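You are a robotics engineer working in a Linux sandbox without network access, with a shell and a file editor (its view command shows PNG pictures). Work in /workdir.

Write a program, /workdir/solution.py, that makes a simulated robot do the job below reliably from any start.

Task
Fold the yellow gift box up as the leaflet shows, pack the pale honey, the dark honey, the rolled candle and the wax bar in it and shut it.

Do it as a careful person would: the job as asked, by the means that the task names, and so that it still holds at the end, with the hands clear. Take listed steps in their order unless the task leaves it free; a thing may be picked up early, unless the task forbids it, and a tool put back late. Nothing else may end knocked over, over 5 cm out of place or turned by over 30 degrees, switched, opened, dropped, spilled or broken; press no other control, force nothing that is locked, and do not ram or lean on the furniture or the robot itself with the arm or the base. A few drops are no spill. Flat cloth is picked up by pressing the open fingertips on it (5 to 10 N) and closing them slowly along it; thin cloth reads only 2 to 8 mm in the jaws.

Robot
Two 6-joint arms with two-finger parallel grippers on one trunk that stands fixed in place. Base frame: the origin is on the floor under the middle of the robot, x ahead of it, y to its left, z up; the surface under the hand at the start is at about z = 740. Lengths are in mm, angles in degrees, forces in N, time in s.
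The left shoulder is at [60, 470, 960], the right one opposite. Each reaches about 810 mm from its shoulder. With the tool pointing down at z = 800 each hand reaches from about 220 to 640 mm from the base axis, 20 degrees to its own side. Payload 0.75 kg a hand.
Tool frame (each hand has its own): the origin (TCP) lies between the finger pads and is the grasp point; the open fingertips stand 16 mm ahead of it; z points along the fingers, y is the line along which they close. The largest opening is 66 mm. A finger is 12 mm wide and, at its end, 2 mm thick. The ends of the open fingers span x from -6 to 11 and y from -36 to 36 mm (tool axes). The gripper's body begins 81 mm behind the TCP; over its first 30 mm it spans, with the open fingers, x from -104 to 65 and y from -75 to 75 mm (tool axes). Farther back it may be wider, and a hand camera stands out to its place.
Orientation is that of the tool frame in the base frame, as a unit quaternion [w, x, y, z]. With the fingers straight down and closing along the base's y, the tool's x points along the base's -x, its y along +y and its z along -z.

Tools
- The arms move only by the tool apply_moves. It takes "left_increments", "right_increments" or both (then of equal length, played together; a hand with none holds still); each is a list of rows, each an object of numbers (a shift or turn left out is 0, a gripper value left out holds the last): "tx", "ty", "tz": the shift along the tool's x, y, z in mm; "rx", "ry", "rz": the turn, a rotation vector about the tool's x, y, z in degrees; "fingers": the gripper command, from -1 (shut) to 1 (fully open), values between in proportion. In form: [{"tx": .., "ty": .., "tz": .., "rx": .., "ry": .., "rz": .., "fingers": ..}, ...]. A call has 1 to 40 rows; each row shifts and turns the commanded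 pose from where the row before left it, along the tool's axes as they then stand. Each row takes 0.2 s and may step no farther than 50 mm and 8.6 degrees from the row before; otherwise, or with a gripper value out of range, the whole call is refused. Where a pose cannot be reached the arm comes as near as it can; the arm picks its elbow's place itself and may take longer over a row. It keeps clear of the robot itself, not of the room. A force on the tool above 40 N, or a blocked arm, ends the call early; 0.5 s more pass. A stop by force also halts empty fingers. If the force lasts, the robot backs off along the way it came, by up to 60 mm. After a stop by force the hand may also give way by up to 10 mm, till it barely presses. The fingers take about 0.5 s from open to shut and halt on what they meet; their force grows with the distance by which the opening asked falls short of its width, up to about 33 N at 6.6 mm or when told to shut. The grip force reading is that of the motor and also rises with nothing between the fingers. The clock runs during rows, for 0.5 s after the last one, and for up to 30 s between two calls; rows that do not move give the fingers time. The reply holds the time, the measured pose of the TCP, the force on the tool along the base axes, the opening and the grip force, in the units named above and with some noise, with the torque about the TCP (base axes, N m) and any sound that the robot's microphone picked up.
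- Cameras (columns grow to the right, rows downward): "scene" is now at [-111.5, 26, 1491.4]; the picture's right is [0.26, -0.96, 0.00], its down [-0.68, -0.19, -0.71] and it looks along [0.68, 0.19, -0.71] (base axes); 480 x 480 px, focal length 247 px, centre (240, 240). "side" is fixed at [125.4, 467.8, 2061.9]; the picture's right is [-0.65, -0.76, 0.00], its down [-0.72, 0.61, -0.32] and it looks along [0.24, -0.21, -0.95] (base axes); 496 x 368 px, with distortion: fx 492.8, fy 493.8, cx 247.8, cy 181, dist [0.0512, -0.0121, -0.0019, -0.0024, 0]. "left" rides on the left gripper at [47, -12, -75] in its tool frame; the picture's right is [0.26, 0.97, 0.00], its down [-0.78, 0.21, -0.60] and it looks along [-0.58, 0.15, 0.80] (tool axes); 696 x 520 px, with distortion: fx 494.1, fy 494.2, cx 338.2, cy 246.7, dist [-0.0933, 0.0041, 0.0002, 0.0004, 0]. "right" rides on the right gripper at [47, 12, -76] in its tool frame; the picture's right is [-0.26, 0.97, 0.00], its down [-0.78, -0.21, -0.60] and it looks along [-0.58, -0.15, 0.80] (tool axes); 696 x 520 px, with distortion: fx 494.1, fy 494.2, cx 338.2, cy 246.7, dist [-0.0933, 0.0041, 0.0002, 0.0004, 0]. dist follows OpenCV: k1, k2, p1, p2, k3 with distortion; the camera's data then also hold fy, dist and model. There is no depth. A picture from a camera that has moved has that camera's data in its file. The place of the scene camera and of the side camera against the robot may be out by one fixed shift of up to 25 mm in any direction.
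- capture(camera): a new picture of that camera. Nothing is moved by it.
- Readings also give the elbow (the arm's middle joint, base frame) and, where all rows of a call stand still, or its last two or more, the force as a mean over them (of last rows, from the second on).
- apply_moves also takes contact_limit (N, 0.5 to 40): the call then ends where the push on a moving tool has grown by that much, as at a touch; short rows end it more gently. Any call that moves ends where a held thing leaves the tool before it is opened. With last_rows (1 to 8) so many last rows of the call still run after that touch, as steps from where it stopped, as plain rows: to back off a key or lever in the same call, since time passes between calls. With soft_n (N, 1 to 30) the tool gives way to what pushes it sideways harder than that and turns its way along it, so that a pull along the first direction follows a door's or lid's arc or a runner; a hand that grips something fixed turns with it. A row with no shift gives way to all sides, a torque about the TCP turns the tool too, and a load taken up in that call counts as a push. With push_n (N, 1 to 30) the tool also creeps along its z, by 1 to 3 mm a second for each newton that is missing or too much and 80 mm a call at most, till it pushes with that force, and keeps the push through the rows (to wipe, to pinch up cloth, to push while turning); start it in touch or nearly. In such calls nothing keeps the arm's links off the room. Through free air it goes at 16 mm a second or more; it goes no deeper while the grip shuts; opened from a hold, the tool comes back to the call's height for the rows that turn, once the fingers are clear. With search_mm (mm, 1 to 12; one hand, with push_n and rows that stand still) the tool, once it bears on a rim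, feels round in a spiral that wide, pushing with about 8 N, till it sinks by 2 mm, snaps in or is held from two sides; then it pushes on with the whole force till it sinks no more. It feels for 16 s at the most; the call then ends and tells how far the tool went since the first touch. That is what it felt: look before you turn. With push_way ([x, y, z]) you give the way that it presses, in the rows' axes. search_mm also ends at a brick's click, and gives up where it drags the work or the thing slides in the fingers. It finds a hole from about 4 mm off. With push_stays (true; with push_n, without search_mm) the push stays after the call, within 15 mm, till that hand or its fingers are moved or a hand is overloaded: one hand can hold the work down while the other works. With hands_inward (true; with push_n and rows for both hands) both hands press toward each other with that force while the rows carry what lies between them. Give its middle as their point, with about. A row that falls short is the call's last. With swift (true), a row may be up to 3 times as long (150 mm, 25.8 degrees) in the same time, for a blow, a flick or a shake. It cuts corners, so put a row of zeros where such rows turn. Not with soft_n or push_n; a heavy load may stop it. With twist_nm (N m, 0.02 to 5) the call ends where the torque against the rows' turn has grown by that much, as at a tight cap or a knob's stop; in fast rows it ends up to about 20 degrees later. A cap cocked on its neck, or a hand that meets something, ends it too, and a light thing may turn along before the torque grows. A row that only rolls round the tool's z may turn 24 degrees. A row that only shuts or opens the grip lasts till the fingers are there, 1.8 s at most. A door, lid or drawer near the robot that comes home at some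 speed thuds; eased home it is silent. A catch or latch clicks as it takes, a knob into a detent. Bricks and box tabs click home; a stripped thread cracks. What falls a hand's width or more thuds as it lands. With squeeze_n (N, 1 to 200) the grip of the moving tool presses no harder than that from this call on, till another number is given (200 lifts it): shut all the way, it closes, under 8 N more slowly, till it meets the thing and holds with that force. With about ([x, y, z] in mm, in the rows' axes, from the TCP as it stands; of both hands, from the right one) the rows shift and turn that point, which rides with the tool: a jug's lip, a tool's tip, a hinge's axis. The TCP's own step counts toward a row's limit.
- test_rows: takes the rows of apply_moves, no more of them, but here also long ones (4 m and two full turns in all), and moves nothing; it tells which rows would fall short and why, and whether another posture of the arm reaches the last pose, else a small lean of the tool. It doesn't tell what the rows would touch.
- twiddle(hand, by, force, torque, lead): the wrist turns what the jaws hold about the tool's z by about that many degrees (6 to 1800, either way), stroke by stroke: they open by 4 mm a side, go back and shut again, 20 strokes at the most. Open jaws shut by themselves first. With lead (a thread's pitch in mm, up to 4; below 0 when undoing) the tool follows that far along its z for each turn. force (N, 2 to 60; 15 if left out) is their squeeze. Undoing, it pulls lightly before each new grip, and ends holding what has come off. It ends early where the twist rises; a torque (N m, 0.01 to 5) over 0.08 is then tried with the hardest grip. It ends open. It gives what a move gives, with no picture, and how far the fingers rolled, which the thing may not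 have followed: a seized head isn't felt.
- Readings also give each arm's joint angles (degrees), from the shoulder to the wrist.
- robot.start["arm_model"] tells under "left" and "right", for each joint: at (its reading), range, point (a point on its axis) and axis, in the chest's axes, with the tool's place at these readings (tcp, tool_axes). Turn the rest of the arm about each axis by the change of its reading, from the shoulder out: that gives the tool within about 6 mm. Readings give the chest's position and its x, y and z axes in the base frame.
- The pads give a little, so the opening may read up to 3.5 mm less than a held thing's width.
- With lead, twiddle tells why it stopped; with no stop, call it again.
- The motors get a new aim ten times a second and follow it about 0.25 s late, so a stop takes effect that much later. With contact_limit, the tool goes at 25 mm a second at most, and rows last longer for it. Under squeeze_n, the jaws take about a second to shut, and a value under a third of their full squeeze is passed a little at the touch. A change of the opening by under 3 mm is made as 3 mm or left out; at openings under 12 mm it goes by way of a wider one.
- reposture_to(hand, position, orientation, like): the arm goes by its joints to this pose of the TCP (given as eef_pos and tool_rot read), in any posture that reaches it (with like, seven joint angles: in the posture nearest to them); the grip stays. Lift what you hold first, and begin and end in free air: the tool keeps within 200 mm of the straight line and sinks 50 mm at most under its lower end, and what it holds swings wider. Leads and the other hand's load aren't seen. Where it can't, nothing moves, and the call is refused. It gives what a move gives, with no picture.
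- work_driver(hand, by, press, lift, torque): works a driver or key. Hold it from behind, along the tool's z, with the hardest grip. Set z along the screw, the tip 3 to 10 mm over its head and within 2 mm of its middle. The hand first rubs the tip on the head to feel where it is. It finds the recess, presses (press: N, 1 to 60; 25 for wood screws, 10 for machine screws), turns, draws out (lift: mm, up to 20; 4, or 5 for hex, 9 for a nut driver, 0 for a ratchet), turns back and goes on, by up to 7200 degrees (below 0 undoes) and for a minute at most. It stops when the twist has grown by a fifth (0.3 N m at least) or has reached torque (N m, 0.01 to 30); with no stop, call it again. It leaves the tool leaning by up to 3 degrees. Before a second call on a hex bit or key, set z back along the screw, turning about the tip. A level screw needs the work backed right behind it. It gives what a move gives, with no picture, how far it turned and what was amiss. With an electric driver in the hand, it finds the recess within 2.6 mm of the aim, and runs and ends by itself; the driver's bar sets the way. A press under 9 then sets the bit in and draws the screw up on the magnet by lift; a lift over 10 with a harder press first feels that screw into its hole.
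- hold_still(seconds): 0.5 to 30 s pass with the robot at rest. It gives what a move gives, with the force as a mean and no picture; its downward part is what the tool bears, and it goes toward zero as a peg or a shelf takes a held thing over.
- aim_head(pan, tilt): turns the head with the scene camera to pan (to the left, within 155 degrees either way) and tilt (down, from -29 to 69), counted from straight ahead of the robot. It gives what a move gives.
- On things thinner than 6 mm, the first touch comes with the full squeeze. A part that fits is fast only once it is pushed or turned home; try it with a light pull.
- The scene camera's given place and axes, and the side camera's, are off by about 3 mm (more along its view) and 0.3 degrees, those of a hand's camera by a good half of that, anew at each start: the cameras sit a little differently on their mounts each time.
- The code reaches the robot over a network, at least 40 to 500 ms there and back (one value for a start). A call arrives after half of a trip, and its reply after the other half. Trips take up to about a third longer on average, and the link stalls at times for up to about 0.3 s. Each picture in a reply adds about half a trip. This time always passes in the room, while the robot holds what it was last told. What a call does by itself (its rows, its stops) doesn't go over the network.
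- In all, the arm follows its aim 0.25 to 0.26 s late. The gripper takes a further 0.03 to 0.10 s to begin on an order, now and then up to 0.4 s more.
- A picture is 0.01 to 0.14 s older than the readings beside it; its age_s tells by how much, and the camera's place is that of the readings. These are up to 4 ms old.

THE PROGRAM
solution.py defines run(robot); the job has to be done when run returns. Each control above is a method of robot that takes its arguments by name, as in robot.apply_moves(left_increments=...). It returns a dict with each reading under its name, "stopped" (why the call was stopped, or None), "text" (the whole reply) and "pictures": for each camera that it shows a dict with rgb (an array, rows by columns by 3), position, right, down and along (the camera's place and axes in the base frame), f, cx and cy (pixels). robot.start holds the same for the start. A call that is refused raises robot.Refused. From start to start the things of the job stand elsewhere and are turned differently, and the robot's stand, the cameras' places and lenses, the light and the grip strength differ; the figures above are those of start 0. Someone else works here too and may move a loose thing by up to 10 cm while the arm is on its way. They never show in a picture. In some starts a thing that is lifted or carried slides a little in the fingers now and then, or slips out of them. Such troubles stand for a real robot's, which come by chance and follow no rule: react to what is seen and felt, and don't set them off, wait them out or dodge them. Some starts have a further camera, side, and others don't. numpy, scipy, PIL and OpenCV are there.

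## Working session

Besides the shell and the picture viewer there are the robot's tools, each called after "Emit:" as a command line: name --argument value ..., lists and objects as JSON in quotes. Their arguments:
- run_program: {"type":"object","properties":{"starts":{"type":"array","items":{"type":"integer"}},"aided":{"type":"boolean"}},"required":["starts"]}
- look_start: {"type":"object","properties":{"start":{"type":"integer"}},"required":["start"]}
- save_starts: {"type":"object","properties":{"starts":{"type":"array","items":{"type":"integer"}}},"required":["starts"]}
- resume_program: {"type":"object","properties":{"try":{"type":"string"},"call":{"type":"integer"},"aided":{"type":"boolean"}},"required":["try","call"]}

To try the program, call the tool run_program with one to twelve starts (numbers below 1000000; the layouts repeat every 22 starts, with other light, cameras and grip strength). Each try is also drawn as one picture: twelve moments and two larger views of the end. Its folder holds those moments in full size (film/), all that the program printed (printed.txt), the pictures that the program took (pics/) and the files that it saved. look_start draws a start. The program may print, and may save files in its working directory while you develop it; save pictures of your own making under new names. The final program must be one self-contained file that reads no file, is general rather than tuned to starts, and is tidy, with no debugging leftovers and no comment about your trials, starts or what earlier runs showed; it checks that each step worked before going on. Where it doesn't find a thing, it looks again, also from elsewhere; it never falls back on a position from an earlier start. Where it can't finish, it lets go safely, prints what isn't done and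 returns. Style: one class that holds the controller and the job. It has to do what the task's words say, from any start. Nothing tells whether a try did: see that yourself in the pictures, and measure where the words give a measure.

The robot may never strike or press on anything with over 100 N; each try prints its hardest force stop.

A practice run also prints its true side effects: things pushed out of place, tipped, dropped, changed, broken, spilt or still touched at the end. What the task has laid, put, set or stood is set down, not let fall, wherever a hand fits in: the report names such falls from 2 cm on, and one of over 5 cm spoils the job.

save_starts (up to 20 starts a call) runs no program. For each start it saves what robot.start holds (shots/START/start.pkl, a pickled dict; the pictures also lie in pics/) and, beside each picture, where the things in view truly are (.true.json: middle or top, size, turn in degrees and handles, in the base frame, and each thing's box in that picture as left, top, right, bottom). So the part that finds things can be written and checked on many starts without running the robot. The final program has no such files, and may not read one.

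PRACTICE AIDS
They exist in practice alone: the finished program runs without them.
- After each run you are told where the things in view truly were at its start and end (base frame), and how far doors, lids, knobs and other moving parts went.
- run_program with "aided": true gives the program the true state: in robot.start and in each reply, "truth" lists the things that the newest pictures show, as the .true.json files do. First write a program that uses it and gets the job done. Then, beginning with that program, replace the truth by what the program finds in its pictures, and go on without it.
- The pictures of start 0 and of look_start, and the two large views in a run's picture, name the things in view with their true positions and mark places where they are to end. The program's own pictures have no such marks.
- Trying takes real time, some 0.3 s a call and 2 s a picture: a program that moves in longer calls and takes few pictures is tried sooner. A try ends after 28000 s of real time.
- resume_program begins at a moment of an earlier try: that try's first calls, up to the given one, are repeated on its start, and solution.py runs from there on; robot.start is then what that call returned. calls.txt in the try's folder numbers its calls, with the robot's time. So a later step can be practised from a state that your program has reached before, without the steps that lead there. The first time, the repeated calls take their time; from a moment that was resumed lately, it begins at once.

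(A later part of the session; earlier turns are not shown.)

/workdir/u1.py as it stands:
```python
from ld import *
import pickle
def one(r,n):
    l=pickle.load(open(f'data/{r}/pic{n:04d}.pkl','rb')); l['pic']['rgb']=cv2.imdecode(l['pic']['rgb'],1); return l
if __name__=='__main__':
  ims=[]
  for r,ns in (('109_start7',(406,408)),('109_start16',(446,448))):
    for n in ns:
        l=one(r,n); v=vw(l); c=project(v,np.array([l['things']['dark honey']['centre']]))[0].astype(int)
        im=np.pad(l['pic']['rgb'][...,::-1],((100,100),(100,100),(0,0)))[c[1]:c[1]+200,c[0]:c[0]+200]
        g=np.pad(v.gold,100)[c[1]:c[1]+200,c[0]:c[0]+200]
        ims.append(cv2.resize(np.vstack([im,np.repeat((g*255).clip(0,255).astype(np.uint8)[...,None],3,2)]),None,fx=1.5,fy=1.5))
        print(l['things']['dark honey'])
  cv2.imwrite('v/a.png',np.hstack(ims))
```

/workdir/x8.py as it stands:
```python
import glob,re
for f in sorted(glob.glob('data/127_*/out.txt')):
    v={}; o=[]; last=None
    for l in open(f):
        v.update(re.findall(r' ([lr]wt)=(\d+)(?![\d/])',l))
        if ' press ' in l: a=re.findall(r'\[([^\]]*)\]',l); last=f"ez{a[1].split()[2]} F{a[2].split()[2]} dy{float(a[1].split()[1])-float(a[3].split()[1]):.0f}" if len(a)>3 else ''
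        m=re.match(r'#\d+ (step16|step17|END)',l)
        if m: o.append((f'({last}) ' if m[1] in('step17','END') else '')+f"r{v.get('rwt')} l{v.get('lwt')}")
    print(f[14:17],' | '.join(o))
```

Emit:
run_program --starts '[128,133,140]' --aided true

```text
start 128: the program ran to its end; ended at 835 s after 344 calls; force stops 0; side effects: none; picture: runs/127_start128/film.png
truly, at the start (base frame, mm): yellow gift box middle [402.0, 237.0, 741.0], turned -69.0 degrees; pale honey middle [388.0, -68.0, 767.0], turned -39.0 degrees; yellow gift box inside top [406.0, 238.0, 743.0], turned -69.0 degrees; dark honey middle [450.0, -118.0, 767.0], turned -39.0 degrees; rolled candle middle [325.0, -145.0, 765.0], turned -39.0 degrees; wax bar middle [387.0, -196.0, 758.0], turned 51.0 degrees; yellow gift box front wall middle [321.0, 205.0, 741.0], turned to 0.0 degrees (shut 90.0, open 0.0); honey gift fittings board middle [388.0, -132.0, 744.0], turned -39.0 degrees; yellow gift box right front ear middle [363.0, 98.0, 741.0], turned to -0.0 degrees (shut 90.0, open 0.0); yellow gift box right outer wall middle [448.0, 120.0, 741.0], turned to -0.0 degrees (shut 90.0, open 0.0); yellow gift box back wall middle [485.0, 269.0, 741.0], turned to -0.0 degrees (shut 90.0, open 0.0); yellow gift box left front ear middle [280.0, 313.0, 741.0], turned to -0.0 degrees (shut 90.0, open 0.0); yellow gift box right wall top middle [460.0, 88.0, 741.0], turned to 0.0 degrees (shut 90.0, open 0.0); yellow gift box left outer wall middle [357.0, 353.0, 741.0], turned to -0.0 degrees (shut 90.0, open 0.0); yellow gift box right back ear middle [525.0, 161.0, 741.0], turned to 0.0 degrees (shut 90.0, open 0.0); yellow gift box right inner wall middle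 [473.0, 56.0, 741.0], turned to 0.0 degrees (shut 90.0, open 0.0)
truly, at the end (base frame, mm): yellow gift box middle [477.0, 338.0, 741.0], turned -102.0 degrees; pale honey middle [388.0, -68.0, 767.0], turned -39.0 degrees; yellow gift box inside top [481.0, 337.0, 743.0], turned -102.0 degrees; dark honey middle [450.0, -118.0, 767.0], turned -39.0 degrees; rolled candle middle [325.0, -145.0, 765.0], turned -39.0 degrees; wax bar middle [387.0, -196.0, 758.0], turned 51.0 degrees; yellow gift box tuck flap middle [535.0, 326.0, 942.0], turned to -0.0 degrees (shut 90.0, open 0.0); yellow gift box lid middle [534.0, 326.0, 859.0], turned to -0.2 degrees (shut 90.0, open 0.0); yellow gift box front wall middle [422.0, 350.0, 773.0], turned to 89.4 degrees (shut 90.0, open 0.0); yellow gift box left lid wing middle [556.0, 429.0, 860.0], turned to -0.1 degrees (shut 90.0, open 0.0); yellow gift box left wall top middle [496.0, 427.0, 805.0], turned to 89.9 degrees (shut 90.0, open 0.0); yellow gift box right lid wing middle [512.0, 223.0, 860.0], turned to 0.4 degrees (shut 90.0, open 0.0); yellow gift box right wall top middle [459.0, 250.0, 805.0], turned to 89.8 degrees (shut 90.0, open 0.0); yellow gift box left front ear middle [465.0, 433.0, 772.0], turned to 89.5 degrees (shut 90.0, open 0.0); yellow gift box right front ear middle [428.0, 257.0, 772.0], turned to 89.5 degrees (shut 90.0, open 0.0); yellow gift box left inner wall middle [495.0, 423.0, 774.0], turned to 89.5 degrees (shut 90.0, open 0.0)
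truly, parts that move: yellow gift box front wall turns from 90 (shut) to 0 (open) degrees: 0 at the start, 0 to 146 on the way, 89.4 at the end; yellow gift box right front ear turns from 90 (shut) to 0 (open) degrees: -0 at the start, -9.3 to 154.3 on the way, 89.5 at the end; yellow gift box right outer wall turns from 90 (shut) to 0 (open) degrees: -0 at the start, -0 to 90.4 on the way, 89.6 at the end; yellow gift box back wall turns from 90 (shut) to 0 (open) degrees: -0 at the start, -0 to 147.2 on the way, 89.3 at the end; yellow gift box left front ear turns from 90 (shut) to 0 (open) degrees: -0 at the start, -21.2 to 146.2 on the way, 89.5 at the end; yellow gift box right wall top turns from 90 (shut) to 0 (open) degrees: 0 at the start, -0.6 to 99.7 on the way, 89.8 at the end; yellow gift box left outer wall turns from 90 (shut) to 0 (open) degrees: -0 at the start, -0 to 90.4 on the way, 89.6 at the end; yellow gift box right back ear turns from 90 (shut) to 0 (open) degrees: 0 at the start, -12.4 to 142.1 on the way, 89.5 at the end

start 133: the program ran to its end; ended at 852 s after 346 calls; force stops 0; side effects: none; picture: runs/127_start133/film.png
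truly, at the start (base frame, mm): yellow gift box middle [454.0, 288.0, 741.0], turned -70.0 degrees; pale honey middle [541.0, -100.0, 767.0], turned 132.0 degrees; yellow gift box inside top [457.0, 289.0, 743.0], turned -70.0 degrees; dark honey middle [487.0, -41.0, 767.0], turned 132.0 degrees; rolled candle middle [615.0, -33.0, 765.0], turned 132.0 degrees; wax bar middle [561.0, 27.0, 758.0], turned -138.0 degrees; yellow gift box front wall middle [371.0, 258.0, 741.0], turned to 0.0 degrees (shut 90.0, open 0.0); yellow gift box right front ear middle [411.0, 150.0, 741.0], turned to -0.0 degrees (shut 90.0, open 0.0); honey gift fittings board middle [551.0, -37.0, 744.0], turned 132.0 degrees; yellow gift box right outer wall middle [496.0, 170.0, 741.0], turned to -0.0 degrees (shut 90.0, open 0.0); yellow gift box left front ear middle [333.0, 366.0, 741.0], turned to -0.0 degrees (shut 90.0, open 0.0); yellow gift box right inner wall middle [519.0, 105.0, 741.0], turned to 0.0 degrees (shut 90.0, open 0.0); yellow gift box right wall top middle [508.0, 137.0, 741.0], turned to 0.0 degrees (shut 90.0, open 0.0); yellow gift box left outer wall middle [411.0, 405.0, 741.0], turned to -0.0 degrees (shut 90.0, open 0.0); yellow gift box back wall middle [536.0, 318.0, 741.0], turned to -0.0 degrees (shut 90.0, open 0.0); yellow gift box right back ear middle [574.0, 209.0, 741.0], turned to 0.0 degrees (shut 90.0, open 0.0)
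truly, at the end (base frame, mm): yellow gift box middle [482.0, 348.0, 741.0], turned -99.0 degrees; pale honey middle [541.0, -103.0, 767.0], turned 131.0 degrees; yellow gift box inside top [486.0, 347.0, 743.0], turned -99.0 degrees; dark honey middle [488.0, -43.0, 767.0], turned 131.0 degrees; rolled candle middle [616.0, -38.0, 765.0], turned 131.0 degrees; wax bar middle [564.0, 23.0, 758.0], turned -139.0 degrees; yellow gift box tuck flap middle [541.0, 339.0, 942.0], turned to -0.0 degrees (shut 90.0, open 0.0); yellow gift box lid middle [539.0, 339.0, 859.0], turned to -0.2 degrees (shut 90.0, open 0.0); yellow gift box left lid wing middle [555.0, 443.0, 860.0], turned to -0.1 degrees (shut 90.0, open 0.0); yellow gift box front wall middle [426.0, 356.0, 773.0], turned to 89.3 degrees (shut 90.0, open 0.0); yellow gift box left wall top middle [496.0, 437.0, 805.0], turned to 88.4 degrees (shut 90.0, open 0.0); yellow gift box right lid wing middle [524.0, 235.0, 860.0], turned to 0.1 degrees (shut 90.0, open 0.0); yellow gift box right wall top middle [469.0, 258.0, 805.0], turned to 89.0 degrees (shut 90.0, open 0.0); yellow gift box left front ear middle [464.0, 441.0, 772.0], turned to 89.5 degrees (shut 90.0, open 0.0); yellow gift box left inner wall middle [495.0, 433.0, 774.0], turned to 90.9 degrees (shut 90.0, open 0.0); yellow gift box left outer wall middle [496.0, 440.0, 773.0], turned to 89.6 degrees (shut 90.0, open 0.0)
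truly, parts that move: yellow gift box front wall turns from 90 (shut) to 0 (open) degrees: 0 at the start, -0.1 to 147.5 on the way, 89.3 at the end; yellow gift box right front ear turns from 90 (shut) to 0 (open) degrees: -0 at the start, -11.8 to 136.1 on the way, 89.5 at the end; yellow gift box right outer wall turns from 90 (shut) to 0 (open) degrees: -0 at the start, -0 to 90.4 on the way, 89.6 at the end; yellow gift box left front ear turns from 90 (shut) to 0 (open) degrees: -0 at the start, -25.4 to 143.2 on the way, 89.5 at the end; yellow gift box right inner wall turns from 90 (shut) to 0 (open) degrees: 0 at the start, 0 to 106.1 on the way, 90.3 at the end; yellow gift box right wall top turns from 90 (shut) to 0 (open) degrees: 0 at the start, 0 to 99.7 on the way, 89 at the end; yellow gift box left outer wall turns from 90 (shut) to 0 (open) degrees: -0 at the start, -0 to 90.4 on the way, 89.6 at the end; yellow gift box back wall turns from 90 (shut) to 0 (open) degrees: -0 at the start, -0 to 146.8 on the way, 89.3 at the end

start 140: the program ran to its end; ended at 325 s after 133 calls; force stops 3, the hardest at 40 N; side effects: gift front is still touched; picture: runs/127_start140/film.png
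truly, at the start (base frame, mm): yellow gift box middle [294.0, 208.0, 741.0], turned -104.0 degrees; pale honey middle [323.0, -226.0, 767.0], turned 141.0 degrees; yellow gift box inside top [298.0, 207.0, 743.0], turned -104.0 degrees; dark honey middle [261.0, -176.0, 767.0], turned 141.0 degrees; rolled candle middle [386.0, -149.0, 765.0], turned 141.0 degrees; wax bar middle [324.0, -98.0, 758.0], turned -129.0 degrees; honey gift fittings board middle [324.0, -162.0, 744.0], turned 141.0 degrees; yellow gift box right back ear middle [351.0, 76.0, 741.0], turned to 0.0 degrees (shut 90.0, open 0.0); yellow gift box right outer wall middle [264.0, 87.0, 741.0], turned to -0.0 degrees (shut 90.0, open 0.0); yellow gift box back wall middle [379.0, 187.0, 741.0], turned to -0.0 degrees (shut 90.0, open 0.0); yellow gift box right wall top middle [256.0, 53.0, 741.0], turned to 0.0 degrees (shut 90.0, open 0.0); yellow gift box right lid wing middle [439.0, 65.0, 741.0], turned to 0.0 degrees (shut 90.0, open 0.0); yellow gift box right inner wall middle [248.0, 20.0, 741.0], turned to 0.0 degrees (shut 90.0, open 0.0); yellow gift box lid middle [463.0, 167.0, 741.0], turned to -0.0 degrees (shut 90.0, open 0.0); yellow gift box right front ear middle [182.0, 117.0, 741.0], turned to -0.0 degrees (shut 90.0, open 0.0); yellow gift box front wall middle [208.0, 229.0, 741.0], turned to 0.0 degrees (shut 90.0, open 0.0)
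truly, at the end (base frame, mm): yellow gift box middle [440.0, 350.0, 742.0], turned -116.0 degrees; pale honey middle [323.0, -226.0, 767.0], turned 141.0 degrees; yellow gift box inside top [444.0, 348.0, 744.0], turned -116.0 degrees; dark honey middle [261.0, -176.0, 767.0], turned 141.0 degrees; rolled candle middle [386.0, -149.0, 765.0], turned 141.0 degrees; wax bar middle [324.0, -98.0, 758.0], turned -129.0 degrees; yellow gift box left front ear middle [412.0, 491.0, 742.0], turned to 0.9 degrees (shut 90.0, open 0.0); yellow gift box left outer wall middle [494.0, 462.0, 742.0], turned to 0.6 degrees (shut 90.0, open 0.0); yellow gift box front wall middle [361.0, 388.0, 742.0], turned to -0.0 degrees (shut 90.0, open 0.0); yellow gift box left wall top middle [509.0, 494.0, 742.0], turned to -0.0 degrees (shut 90.0, open 0.0); yellow gift box left inner wall middle [524.0, 524.0, 742.0], turned to 0.0 degrees (shut 90.0, open 0.0); yellow gift box left back ear middle [550.0, 424.0, 770.0], turned to -8.5 degrees (shut 90.0, open 0.0); yellow gift box back wall middle [497.0, 323.0, 773.0], turned to 78.4 degrees (shut 90.0, open 0.0); yellow gift box left lid wing middle [557.0, 411.0, 858.0], turned to 3.6 degrees (shut 90.0, open 0.0); yellow gift box right front ear middle [312.0, 284.0, 744.0], turned to 0.0 degrees (shut 90.0, open 0.0); yellow gift box lid middle [513.0, 316.0, 858.0], turned to 0.3 degrees (shut 90.0, open 0.0)
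truly, parts that move: yellow gift box right back ear turns from 90 (shut) to 0 (open) degrees: 0 at the start, 0 to 0 on the way, 0 at the end; yellow gift box right outer wall turns from 90 (shut) to 0 (open) degrees: -0 at the start, -0 to -0 on the way, -0 at the end; yellow gift box back wall turns from 90 (shut) to 0 (open) degrees: -0 at the start, -0 to 150.5 on the way, 78.4 at the end; yellow gift box right wall top turns from 90 (shut) to 0 (open) degrees: 0 at the start, 0 to 0 on the way, 0 at the end; yellow gift box right lid wing turns from 90 (shut) to 0 (open) degrees: 0 at the start, 0 to 0.3 on the way, 0.2 at the end; yellow gift box right inner wall turns from 90 (shut) to 0 (open) degrees: 0 at the start, 0 to 0 on the way, 0 at the end; yellow gift box lid turns from 90 (shut) to 0 (open) degrees: -0 at the start, -0 to 1.8 on the way, 0.3 at the end; yellow gift box right front ear turns from 90 (shut) to 0 (open) degrees: -0 at the start, -0 to 0.4 on the way, 0 at the end
```

```bash
cd /workdir && cp final_126.py solution.py; ./keep 127; ./sm 127; python3 x8.py
```

```text
== 127_start128: #344 END t=834 235
== 127_start133: #346 END t=851 235
== 127_start140: #96 step3 raise_wall[-1] t=260
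FAIL raise_wall (-1,) stopped in row 6 (left hand): the force on the tool passed its limit at 40 N (the readings
FAIL raise_wall (-1,) stopped in row 6 (left hand): the force on the tool passed its limit at 40 N (the readings
FAIL raise_wall (-1,) stopped in row 4 (left hand): the force on the tool passed its limit at 40 N (the readings
HALT stopped in row 4 (left hand): the force on the tool passed its limit at 40 N (the readings are from after the stop); the commanded pose is now th
128 r80 l80 | (ez0. F21 dy-9) r91 l80 | (ez0. F25 dy-13) r91 l90
133 r81 l80 | (ez-0.2 F22 dy-5) r90 l80 | (ez0.1 F22 dy-8) r90 l89
140 
```

```bash
cd /workdir && ./lg 127 140 44 133 "travel|reposture|settle|let_go|grip|approach|wait" | cut -c1-125
```

```text
44 pry_ear [85 114 2] e [-0.3 -1.2 1. ] F [-2 2 9] w 65.7 box[-2 0 2]-0/0 
45 press [85 114 2] e [0. -1. 0.8] F [1 1 21] w 65.7 box[-2 0 2]-0/0 
46 press [85 114 2] e [0. -1. 0.] F [0 0 21] w 65.7 box[-2 0 2]-0/0 
47 pry_ear [85 112 1] e [-0.1 -0.7 0.3] F [-1 3 20] w 61.1 box[-2 0 2]-0/0 
48 pry_ear [85 100 24] e [-0.4 -0.8 0. ] F [-1 7 24] w 55.1 box[-2 -1 2]1/0 lbe=57
49 pry_ear [86 100 25] e [0. 0. 0.] F [-2 2 -1] w 47.5 box[-1 -4 2]1/0 lbe=26
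50 pry_ear [85 100 25] e [0.7 -0.3 0.4] F [5 -3 -2] w 47.5 box[-1 -4 2]1/0 
51 pry_ear [85 110 32] e [-1.4 -0.6 -1.4] F [7 -4 -4] w 66.0 box[-1 -4 2]0/0 
52 pry_ear [85 115 60] e [0.3 -1.5 -2.6] F [8 -2 -3] w 66.0 box[-1 -4 2]0/0 
LOOK 1 [295.6 203.1 -13.2] d [1.6 -1. -0.1] lbe=26/26
PLACE front wall [295.6 203.1 -13.2] -> [385. 210. -20.] [-67.3 30. ]
59 swing_wall [98 111 25] e [1.6 -2. 2.6] F [6 0 -2] w 2.0 box[-1 -5 2]0/0 lbe=46
61 swing_wall [119 140 26] e [-64.9 -19. 16.9] F [5 1 -1] w 2.0 box[-2 -5 2]-0/0 lbe=-3 bw=96
62 swing_wall [119 140 26] e [10.5 3.2 12.4] F [8 1 2] w 4.3 box[76 27 3]-10/1 lbe=-24 bw=146
63 swing_wall [119 140 26] e [7.1 2.8 11. ] F [6 1 11] w 5.6 box[72 27 3]-10/1 lbe=-27
65 swing_wall [55 122 43] e [3.5 0.1 3.7] F [-5 -2 7] w 2.0 box[-9 -5 41]-7/15 lbe=5 lwt=9 low=2 liw=4 bw=95
67 swing_wall [54 169 80] e [1.3 1.4 1.3] F [-1 -1 -5] w 30.0 box[-9 3 3]-6/1 bw=83
LOOK 1 [382.8 219.9 -26. ] d [2.8 0.1 0.1] bw=77/77 lbe=4/3
PLACE front wall [382.8 219.9 -26. ] -> [382.8 219.9 -26. ] [28.4 28.4]
73 swing_wall [60 121 42] e [1.6 1.7 3.9] F [1 0 0] w 3.0 box[-2 9 4]0/0 lbe=11
75 swing_wall [20 116 26] e [6.3 5.5 4.7] F [13 4 -6] w 4.6 box[-2 19 5]-0/2 lbe=-34 bw=149
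76 swing_wall [20 116 26] e [4. 4.8 4.2] F [9 4 -6] w 5.3 box[-2 21 5]-0/2 lbe=-40
78 swing_wall [55 122 43] e [2.3 3.1 -0.3] F [-5 0 4] w 3.0 box[0 36 2]-1/0 lbe=1 llw=0 bw=93
80 swing_wall [54 169 80] e [-0.6 0.1 -0.8] F [-1 -2 -4] w 30.0 box[0 38 3]-1/1 bw=89
LOOK 1 [403.5 259.1 -26.5] d [1.2 -0.6 0.2] bw=80/81 lbe=-5/-9
PLACE front wall [403.5 259.1 -26.5] -> [395. 260. -22.] [22.1 30. ]
87 swing_wall [59 122 42] e [1.9 0.3 3. ] F [6 1 -4] w 3.0 box[-1 11 4]-0/0 lbe=8 bw=81
89 swing_wall [3 114 26] e [11.3 6.5 7.6] F [14 7 -3] w 4.0 box[-5 21 2]1/0 lbe=-35 bw=149
90 swing_wall [3 114 26] e [7.5 7.6 6.7] F [12 6 -4] w 4.6 box[-7 22 3]1/1 lbe=-41 llw=7 bw=150
92 swing_wall [55 122 43] e [4.2 3.1 0.8] F [-3 1 4] w 3.0 box[0 37 2]-2/0 lbe=3 llw=3 bw=94
94 swing_wall [54 169 80] e [-1. -0.2 -0.1] F [-1 -2 -5] w 30.0 box[0 40 3]-2/1 bw=89
LOOK 1 [415.2 302.8 -24. ] d [2.8 0.5 0.4] bw=82/82 lbe=-8/-8
#96 step3 raise_wall[-1] t=260
100 pry_ear [-85 114 2] e [0.1 1.4 -0. ] F [-1 2 8] w 66.0 box[-2 5 2]-1/0 
101 press [-85 114 2] e [-0.8 3.3 -0.1] F [-4 4 25] w 66.0 box[-1 7 2]-1/0 
102 press [-85 114 2] e [-0.4 4.9 0.4] F [3 1 2] w 66.0 box[-1 9 2]-1/1 
103 pry_ear [-85 112 1] e [-0.6 10.2 0.9] F [1 8 4] w 62.4 box[-1 10 2]-1/0 
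104 STOP row 6 (left hand): the force on the tool passed its limit at 40 N (the readings are from [-87 111 7] e [0. 0. 0.] F 
FAIL raise_wall (-1,) row 6 (left hand): the force on the tool passed its limit at 40 N (the readings
LOOK 1 [425.5 321.7 -24.5] d [2.6 0.1 0.3] lfe=3/1
115 pry_ear [-85 114 2] e [1.6 0.7 2.4] F [-6 -5 16] w 65.3 box[-2 5 3]-0/1 
116 press [-85 114 2] e [2. 1.7 2.3] F [0 0 20] w 65.7 box[-2 6 3]-1/1 
117 press [-85 114 2] e [1.1 1. -0.2] F [1 1 21] w 65.7 box[-2 7 3]-1/1 
118 STOP row 6 (left hand): the force on the tool passed its limit at 40 N (the readings are from [-84 112 2] e [0. 0. 0.] F 
FAIL raise_wall (-1,) row 6 (left hand): the force on the tool passed its limit at 40 N (the readings
LOOK 1 [435.3 338.8 -25. ] d [2.4 -0.1 0. ] lfe=2/1
129 pry_ear [-85 114 2] e [1. 0.7 0.2] F [-8 -1 12] w 65.7 box[-2 5 3]0/1 
130 press [-85 114 2] e [0.7 1.1 0.1] F [3 3 5] w 65.7 box[-2 6 3]-0/1 
131 press [-85 114 2] e [0.3 1.2 -0.1] F [0 3 20] w 65.7 box[-2 8 3]-0/1 
132 pry_ear [-85 112 1] e [0.1 0.5 0.1] F [-3 -2 21] w 45.9 box[-1 10 3]-0/1 
133 STOP row 4 (left hand): the force on the tool passed its limit at 40 N (the readings are from [-86 108 1] e [0. 0. 0.] F 
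FAIL raise_wall (-1,) row 4 (left hand): the force on the tool passed its limit at 40 N (the readings
HALT row 4 (left hand): the force on the tool passed its limit at 40 N (the readings are from after the stop) one
```

```bash
cd /workdir && ls && cmp solution.py final_126.py; ls runs | tail -20; diff -r src src_126 | head -150
```

```text
data
dry.py
dry2.txt
dryjob.txt
e1.py
e2.py
ed.py
final_118.py
final_126.py
full.txt
job.txt
keep
lay.py
ld.py
lg
lib0.py
lib1.py
lib2.py
lib3.py
man.py
man_old.py
mk
mk.sh
ov.py
p2.sh
pics
plot.py
poses.pkl
pr.sh
res.txt
runs
seg.py
shots
show.py
slip.txt
slipfull.txt
slipyaw.txt
sm
solution.py
src
src_105
src_106
src_108
src_109
src_112
src_114
src_115
src_117
src_118
src_120
src_124
src_126
st.py
start0
t.py
t1.py
t10.py
t11.py
t12.py
t13.py
t14.py
t15.py
t16.py
t17.py
t18.py
t2.py
t2_.py
t3.py
t4.py
t5.py
t6.py
t7.py
t8.py
t9.py
tb.py
tidy.py
tr
u1.py
u10.py
u11.py
u12.py
u13.py
u14.py
u15.py
u16.py
u2.py
u3.py
u4.py
u5.py
u6.py
u7.py
u8.py
u9.py
up.py
v
w1.py
w10.py
w11.py
w12.py
w2.py
w3.py
w4.py
w5.py
w6.py
w7.py
w8.py
w9.py
x1.py
x2.py
x3.py
x4.py
x5.py
x6.py
x7.py
x8.py
124_start131
124_start132
124_start133
124_start134
124_start135
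124_start136
125_start129
126_start137
126_start138
126_start139
126_start140
126_start141
126_start142
126_start143
126_start144
126_start145
126_start146
127_start128
127_start133
127_start140
diff -r src/6_job.py src_126/6_job.py
252,263c252,257
<         """Presses the top of a locked side wall flat with the shut fingertips across it, and again if they slide off."""
<         paths = either_way([hand_pose((-8, 87 * side, 66), (sin(22), 0, -cos(22))) @ turn(Z, 90)])
<         for _ in range(3):
<             pose = paths[self.choose(*paths)[0]][0]
<             self.approach([shift(z=10) @ pose], 0)
<             self.go(pose, step=2)
<             self.bear_down(19)
<             borne = self.reached()[2, 3] > pose[2, 3] - 8
<             self.go([shift(z=6) @ pose, shift(z=34) @ pose])
<             self.look()
<             if borne:
<                 return
---
>         """Presses the top of a locked side wall flat."""
>         pose = side_pose(side, 86.5, 66, 0)
>         self.approach([shift(z=10) @ pose], 0)
>         self.go(pose, step=2)
>         self.bear_down(19)
>         self.go([shift(z=6) @ pose, shift(z=34) @ pose])
520c514
<                                                (self.square_side, -1), (self.square_side, 1)]),
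---
>                                                (self.square_side, -1), (self.square_side, 1), (self.look,)]),
```

View /workdir/runs/127_start140/film.png

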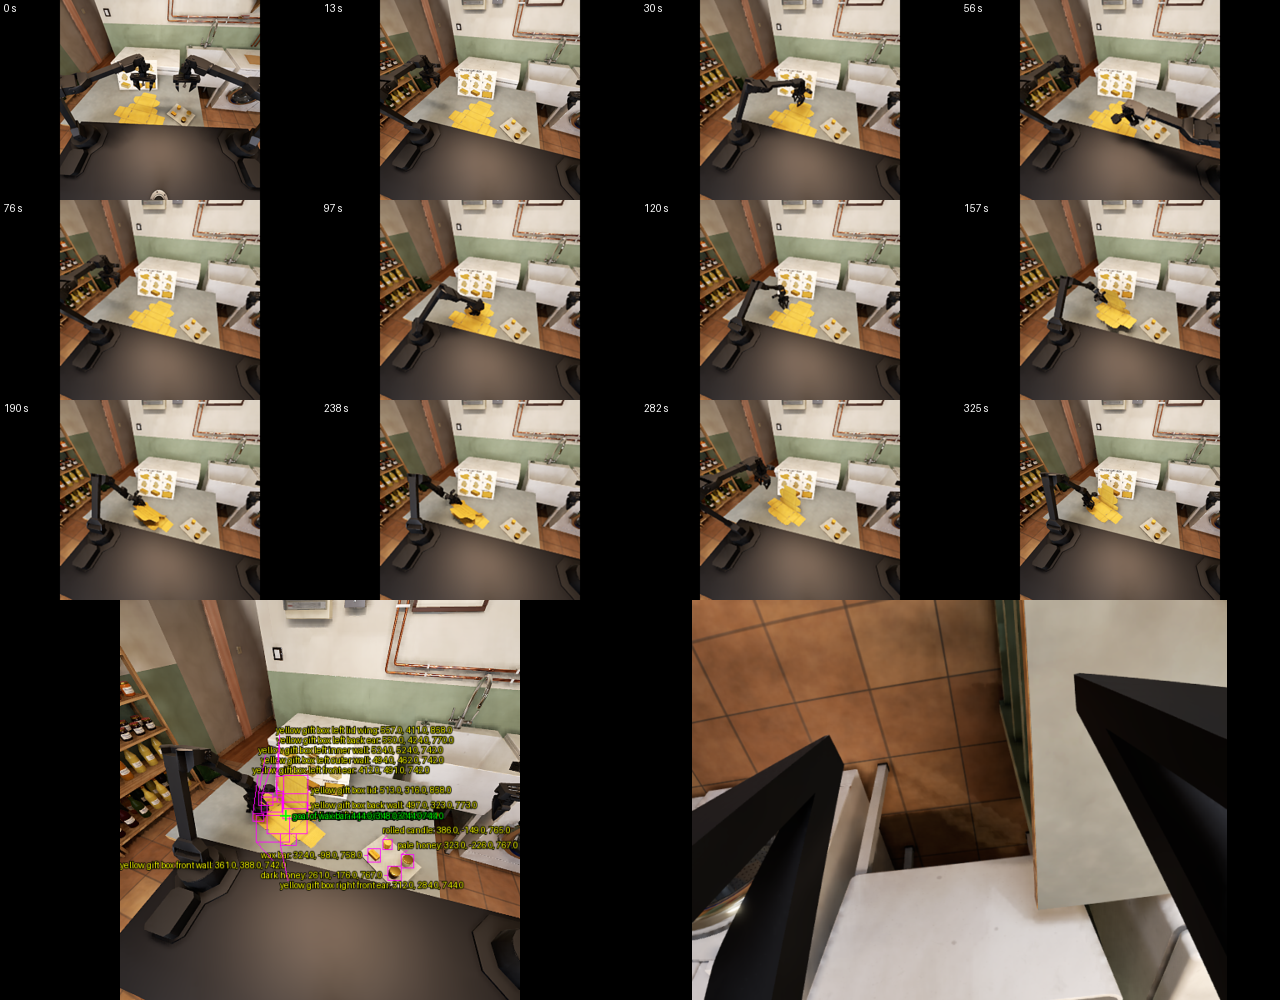

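```bash
cd /workdir && cat lg; cat u10.py; ls runs/127_start140; ls runs/127_start140/pics | head -80; wc runs/127_start140/printed.txt
```

```text
#!/bin/bash
# ./lg NNN start from to
awk -v a=$3 -v b=$4 '{if($1 ~ /^[0-9]+$/) n=$1; if(n>=a&&n<=b) print}' /workdir/data/$1_start$2/out.txt | grep -vE "^[0-9]+ (${5:-travel|reposture})" | sed 's/  */ /g; s/\[ /[/g; s/stopped in //; s/; the commanded pose is now the [a-z]*//' | cut -c1-150
from u1 import *
import sys
r=sys.argv[1]; ns=eval(sys.argv[2])
ims=[cv2.resize(one(r,n)['pic']['rgb'][...,::-1],None,fx=.75,fy=.75) for n in ns]
while len(ims)%2 and len(ims)>1: ims.append(ims[0]*0)
cv2.imwrite('v/a.png',np.vstack([np.hstack(ims[i:i+2]) for i in range(0,len(ims),2)]))
calls.txt
film
film.png
out.txt
pic0008.pkl
pic0010.pkl
pic0012.pkl
pic0014.pkl
pic0016.pkl
pic0018.pkl
pic0020.pkl
pic0022.pkl
pic0024.pkl
pic0026.pkl
pic0029.pkl
pic0031.pkl
pic0033.pkl
pic0035.pkl
pic0037.pkl
pic0040.pkl
pic0056.pkl
pic0069.pkl
pic0082.pkl
pic0096.pkl
pic0112.pkl
pic0126.pkl
pics
printed.txt
solution.py
states.pkl
000_left.json
000_left.png
000_right.json
000_right.png
000_scene.json
000_scene.png
000_side.json
000_side.png
009_scene.json
009_scene.png
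011_scene.json
011_scene.png
013_scene.json
013_scene.png
015_left.json
015_left.png
018_left.json
018_left.png
020_left.json
020_left.png
023_left.json
023_left.png
025_left.json
025_left.png
028_left.json
028_left.png
030_left.json
030_left.png
034_right.json
034_right.png
037_right.json
037_right.png
040_right.json
040_right.png
042_right.json
042_right.png
045_right.json
045_right.png
049_left.json
049_left.png
069_left.json
069_left.png
087_left.json
087_left.png
103_left.json
103_left.png
120_left.json
120_left.png
138_left.json
138_left.png
153_left.json
153_left.png
0 0 0 runs/127_start140/printed.txt
```

```bash
cd /workdir && cat src/6_job.py | sed -n 1,270p
```

```text
    # ------------------------------------------------------------ moving the box

    def merits(self, stage, places):
        """How much leeway and room (up to 30) a stage has with the box at each of these places."""
        if len(places) > 200:
            return np.concatenate([self.merits(stage, half) for half in np.array_split(places, 2)])
        table = self.room.table
        merits = np.minimum(-(places[:, :2] @ table[:, :2].T + table[:, 2]).max(1) - 35, 30)
        for hand, group in stage.groups:
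            poses = on_table(places[merits > -10])[:, None]
            spare = np.max([leeway(getattr(self, hand), poses @ path, bend)[0] for path in group for bend in (1, -1)], 0)
            merits[merits > -10] = np.minimum(merits[merits > -10], 2 * spare)
        room = clearance(self.room, apply(on_table(places[merits > -10]), stage.room)).min(1)
        merits[merits > -10] = np.minimum(merits[merits > -10], room * 30 / stage.enough)
        return merits

    def better_place(self, name, grips):
        """A clearly better place for a stage, to which one of the grips can take the box; else its present place."""
        needs = STAGES[name]
        transport = stage([[[grip] for grip in grips]], [box_corners(self.expected)], enough=8)

        def best(places, count):
            merits = self.merits(needs, places) - .02 * norm((places - self.place) * (1, 1, 3))
            order = np.argsort(-merits)[:200]
            ways = np.linspace(self.place, places[order], 5)[1:].reshape(-1, 3)
            merits = merits[order] + np.minimum(self.merits(transport, ways).reshape(4, -1).min(0) - 8, 0)
            return places[order[np.argsort(-merits)[:count]]], merits.max()

        coarse, _ = best(lattice(range(260, 560, 20), range(160, 640, 20), range(-70, 71, 10)), 5)
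        fine, merit = best((coarse[:, None] + lattice(range(-15, 16, 5), range(-15, 16, 5), range(-6, 7, 2))).reshape(-1, 3), 1)
        return fine[0] if merit > 1.25 * self.merits(needs, self.place[None])[0] else self.place

    def way_to(self, place):
        return invert(self.box) @ on_table(np.linspace(self.place, place, 7))

    def steer(self):
        """Slides the flat blank, under two fingertips, to where its back wall can be raised."""
        for _ in range(4):
            self.look()
            grips = [steering_grip(), steering_grip() @ FLIP]
            place = self.better_place("back wall", grips)
            if (place == self.place).all():
                return
            paths = [self.way_to(place) @ grip for grip in grips]
            path = paths[self.choose(*paths)[0]]
            self.approach([shift(z=6) @ path[0], *path], 57)
            self.go(path[0], step=2)
            self.press(18)
            self.go(path[1:], step=8, angle=2, push=-18 * Z)
            self.go([shift(z=6) @ path[-1], shift(z=40) @ path[-1]], step=10)
            self.state.update(zip(STATE, place))

    def off_front_wall(self, grip, length):
        """The way straight back from a grip on the front wall, and round the tuck flap if that is folded."""
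        if self.state["tuck"] < 20:
            return [grip @ shift(z=-length)]
        return [grip @ shift(z=-48), shift(-30) @ grip @ shift(z=-75)]

    def take_front_wall(self, path):
        """Shuts the fingers on the front wall, which may lean out, and draws it upright to the path's beginning."""
        leaning = shift(.5 * min(self.state["front"] - 86, 0)) @ path[0]
        self.approach([leaning, *path], 40, self.off_front_wall(leaning, 20)[::-1])
        self.go([blend(leaning, path[0], part) for part in (.3, .6, 1, 1)], (40, 10, 0), squeeze_n=200)
        self.pinch()
        self.state["front"] = 85

    def carry(self, name):
        """Takes the box by its front wall to a good place for a stage."""
        for _ in range(3):
            grips = [carrying_grip(), carrying_grip() @ FLIP]
            place = self.better_place(name, grips)
            if (place == self.place).all():
                return
            paths = [self.way_to(place) @ grip for grip in grips]
            path = paths[self.choose(*paths)[0]]
            self.take_front_wall(path)
            self.go([*shift(z=1) @ path, path[-1]], step=12, angle=3)
            self.state.update(zip(STATE, place))
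            self.grip(30)
            self.go(self.off_front_wall(path[0], 40))
            self.look()

    # ------------------------------------------------------------ folding

    def require(self, crease, least):
        self.look()
        if self.state[crease] < least:
            raise RuntimeError(f"the crease {crease} stands at {self.state[crease]:.0f} degrees only")

    def pry_ear(self, end):
        """One fingertip pins the flat wall; the other bites the edge of its left ear and bends it up from the table."""
        span = 8.5 + 52.7 * cos(self.state[EAR[end], 1])
        self.approach([prying_pose(end, 8, -2, 66)] + [prying_pose(end, 2, lean, 61) for lean in range(0, 47, 5)], 66)
        self.changes = {(EAR[end], 1): 26}
        self.go(prying_pose(end, CARD, -2, 66), step=2)
        self.feel_card(23)
        force = 23 + np.clip(20 - self.load, 0, 6)
        self.go([prying_pose(end, 2.5, -2, width) for width in np.interp(range(1, 7), (0, 3), (66, span))], 46,
                push=(0, -2, -force), squeeze_n=6.5)
        self.go([prying_pose(end, 2.5, lean, span - lean ** 2 / 400) for lean in np.r_[0, np.linspace(2, 47, 13)]],
                push=(0, -3, -force - 4))
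        self.go([prying_pose(end, 3, 46, span - 5)] * 2)
        self.go([prying_pose(end, *key) for key in ((4, 45, 60), (7, 42, 66), (10, 36, 66), (14, 30, 66))], (56, 66, 66),
                angle=7, late=True, squeeze_n=200)
        self.go([prying_pose(end, 30, 15, 66), prying_pose(end, 60, 0, 66)])
        self.require((EAR[end], 1), 19)

    def swing_wall(self, end):
        """Swings a wall far past upright by its left ear, so that it stays upright; the back wall also moves the box on."""
        wall, ear = WALL[end], (EAR[end], 1)
        if self.state[wall] < 20 and self.state[ear] < 19:
            self.pry_ear(end)
        rising = wall_path(end, self.state[wall] * (self.state[wall] > 6), 120)
        self.changes = {wall: 89, ear: 4}
        place = self.better_place("front wall", rising[-1:]) if end > 0 else self.place
        way = self.way_to(place)
        path = [*rising, *(shift(z=3) @ way[1:-1] @ rising[-1] if (place != self.place).any() else []),
                *way[-1] @ wall_path(end, 120, 168)]
        self.approach([shift(z=-1) @ path[0], *path], 56, [shift(0, 22, -1) @ path[0], shift(0, 11, -1) @ path[0]])
        self.go([path[0]] * 5, (56, 0), squeeze_n=200)
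        self.pinch()
        self.go(path, step=15, angle=3)
        self.state.update(zip(STATE, place))
        self.wait(4)
        self.go([shift(z=-1) @ wall_pose(end, 120, -10), wall_pose(end, 92, 0)], angle=3)
        self.grip(30)
        self.go(wall_pose(end, 92, 0) @ shift(z=-60))
        self.require(wall, 74)

    def raise_wall(self, end):
        for _ in range(3):
            if self.state[WALL[end]] < 81.5:
                self.swing_wall(end)

    def sweep_ear(self, end, side, keys, offset):
        """Pushes an ear in through rows of `ear_pose` and lets it come back.

        The pinning finger must not slide, so each piece of the path begins where the hand has really got to.
        """
        release = np.array([(*keys[-1, :3], width) for width in np.linspace(66, 8, 9)])
        self.go(shift(*offset) @ [shift(z=4), SAME] @ ear_pose(end, side, *keys[0]), step=3)
        self.press(13)
        extra = 0
        for piece, force in [(keys[first:first + 5], 13) for first in range(0, len(keys) - 1, 4)] + [(release, 9)]:
            if piece is release:
                self.wait(3)
            poses = np.array([ear_pose(end, side, *key) for key in piece[1:]])
            self.go(shift(*offset) @ poses, piece[:, 3], angle=3, push=-(force + extra) * Z, squeeze_n=20)
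            offset, extra = (self.reached() - poses[-1])[:3, 3], np.clip(extra + .4 * (force - self.load), -8, 8)
            self.arm.q = posture_for(self.arm, self.box @ shift(*offset) @ poses[-1], self.arm.q)
        self.go(shift(z=5) @ self.aimed())

    def fold_ear(self, end, side):
        """The back wall gives way more, so its ears get a second push from nearer by."""
        ear = EAR[end], side
        if self.state[ear] > 65:
            return
        keys = ear_stages(end, 8)
        path = [ear_pose(end, side, *key) for key in keys]
        self.approach([shift(z=6) @ path[0], *path], 66, [path[0] @ shift(z=-40)])
        self.changes = {WALL[end]: 78, ear: 86}
        self.sweep_ear(end, side, keys, np.zeros(3))
        if end > 0:
            self.sweep_ear(end, side, between([(10, 25, 86, 8), (10, 25, 87, 36), (8, 25, 76, 66)], 4), (6, -12 * side, 0))
        self.require(ear, 65)

    def rock(self, side):
        """Rolls the box over a side wall, which stays behind on the table, so that this wall stands up half way."""
        if self.state["outer", side] > 33:
            return
        grip = rocking_grip(side, 88)
        path = [rocked(side, roll) @ rocking_grip(side, 90) for roll in np.linspace(0, 92, 13)]
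        self.take_front_wall([grip, *path])
        self.changes = {("outer", side): 44}
        self.go(path, angle=4)
        self.wait(2)
        self.go(path[::-1], angle=6)
        self.go([grip] * 3, 30)
        self.go(grip @ shift(z=-60))
        self.require(("outer", side), 33)

    def seat_back(self):
        """Sets the back wall upright by its left ear, which brings the back ears down on the base."""
        grip = back_ear_grip(1, self.state["back"], self.state["back ear", 1])
        path = [grip, back_ear_grip(1, 92, 90), shift(z=-1) @ back_ear_grip(1, 93, 90)]
        self.approach(path, 34)
        self.pinch()
        self.changes = {"back": 84, ("outer", 1): 37}
        self.go(path[1:], step=5, angle=3)
        self.go(back_ear_grip(1, 89, 88))
        self.grip(30)
        self.go(self.aimed() @ shift(z=-60))
        self.require("back", 78)

    def stroke(self, side, *keys):
        """Moves through key rows of `side_pose`, and comes to rest at each."""
        for start, stop in zip(keys, keys[1:]):
            rows = np.linspace(start, stop, max(7, abs(stop[3] - start[3]) // 5))
            self.go([side_pose(side, *row) for row in rows[1:]], abs(rows[:, 3]), angle=6, late=True)
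            if (self.reached() - self.aimed())[2, 3] > 9:
                raise RuntimeError("the inner wall is caught on the ears")

    def curl(self, side, angles):
        """Raises a side wall by its inner half; the fingers walk over that, holding it down in turn, till they straddle it."""
        path = side_path(side, *angles)
        rest = [side_pose(side, 60, 60, lean) for lean in range(-60, 25, 10)] + [side_pose(side, 90, 20, 0)]
        self.approach(path + rest, 32, [path[0] @ shift(z=-25)])
        self.pinch()
        short = difference(self.reached(), path[0])[0][2]
        self.go(side_path(side, *angles, 46.5 + short)[1:], angle=4)
        self.go([side_pose(side, *key) for key in ((53, 90, -59, 3), (52, 87, -57, 6), (51, 83, -53, 14), (49, 79, -48, 20),
                                                   (48, 74, -43, 24))], (0, 0, 0, 14, 20, 24))
        self.stroke(side, (48, 74, -43, 24), (47, 69, -20, 26), (46, 68, 15, 26), (45, 68, 15, 0), (44, 68, -28, 0),
                    (41, 68, -28, -64), (40, 67, 12, -64), (36, 65, 10, -45), (30, 54, 4, -43), (28, 44, 0, -39))
        self.state.update(zip(STATE, apply(self.box, -28 * side * Y)[:2]))
        self.stroke(side, (56, 44, 0, -39), (68, 33, 0, -27), (66, 18, 0, -29))

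    def seat_tabs(self, side):
        """Pinches the inner wall to the outer one and draws it down by leaning the hand inward, until its tabs click."""
        self.clicked = False
        for _ in range(3):
            self.stroke(side, (66, 18, 0, -29), (74, 18, 2, -22), (80, 20, 6, -15), (85, 21, 6, -9), (88, 21, 0, -4),
                        (90, 20, 0, 0))
            for lean in 11, 16, 21, 25, 29, 33:
                self.go(side_pose(side, 90 - .3 * lean, 18, -lean), angle=2)
                if self.clicked:
                    break
            self.stroke(side, (90 - .3 * lean, 18, -lean, 0), (70, 24, 0, -40))
            if self.clicked:
                return self.stroke(side, (70, 24, 0, -40), (70, 90, 0, -40))
        self.stroke(side, (70, 24, 0, -40), (54, 50, 5, -42))
        self.go(yielding_path(side))
        raise RuntimeError("the tabs of the side wall didn't click")

    def lock_side(self, side):
        """Raises a side wall, rolls its inner half over the ears and pushes it home."""
        creases = [(name, side) for name in ("outer", "top", "inner")]
        if creases[0] in self.locked:
            return
        angles = [self.state[crease] for crease in creases]
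        if angles[1] + angles[2] > 75:
            raise RuntimeError("a side wall has sprung open and is too curled to be taken again")
        self.changes = dict(zip(creases, (50, 45, 65)))
        self.curl(side, angles)
        self.seat_tabs(side)
        self.locked.update(creases + [(ear, side) for ear in EAR.values()])
        self.state.update(dict.fromkeys(self.locked, UPRIGHT))
        self.changes = {}
        self.look()

    def square_side(self, side):
        """Presses the top of a locked side wall flat with the shut fingertips across it, and again if they slide off."""
        paths = either_way([hand_pose((-8, 87 * side, 66), (sin(22), 0, -cos(22))) @ turn(Z, 90)])
        for _ in range(3):
            pose = paths[self.choose(*paths)[0]][0]
            self.approach([shift(z=10) @ pose], 0)
            self.go(pose, step=2)
            self.bear_down(19)
            borne = self.reached()[2, 3] > pose[2, 3] - 8
            self.go([shift(z=6) @ pose, shift(z=34) @ pose])
            self.look()
            if borne:
                return

    # ------------------------------------------------------------ packing

    def gaps(self, name, points):
        """How far each set of points of the base frame keeps from everything but the named thing and the board."""
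        others = {other: place for other, place in self.room.goods.items() if other != name}
        room = SimpleNamespace(leaflet=self.room.leaflet, board=None, goods=others)
```

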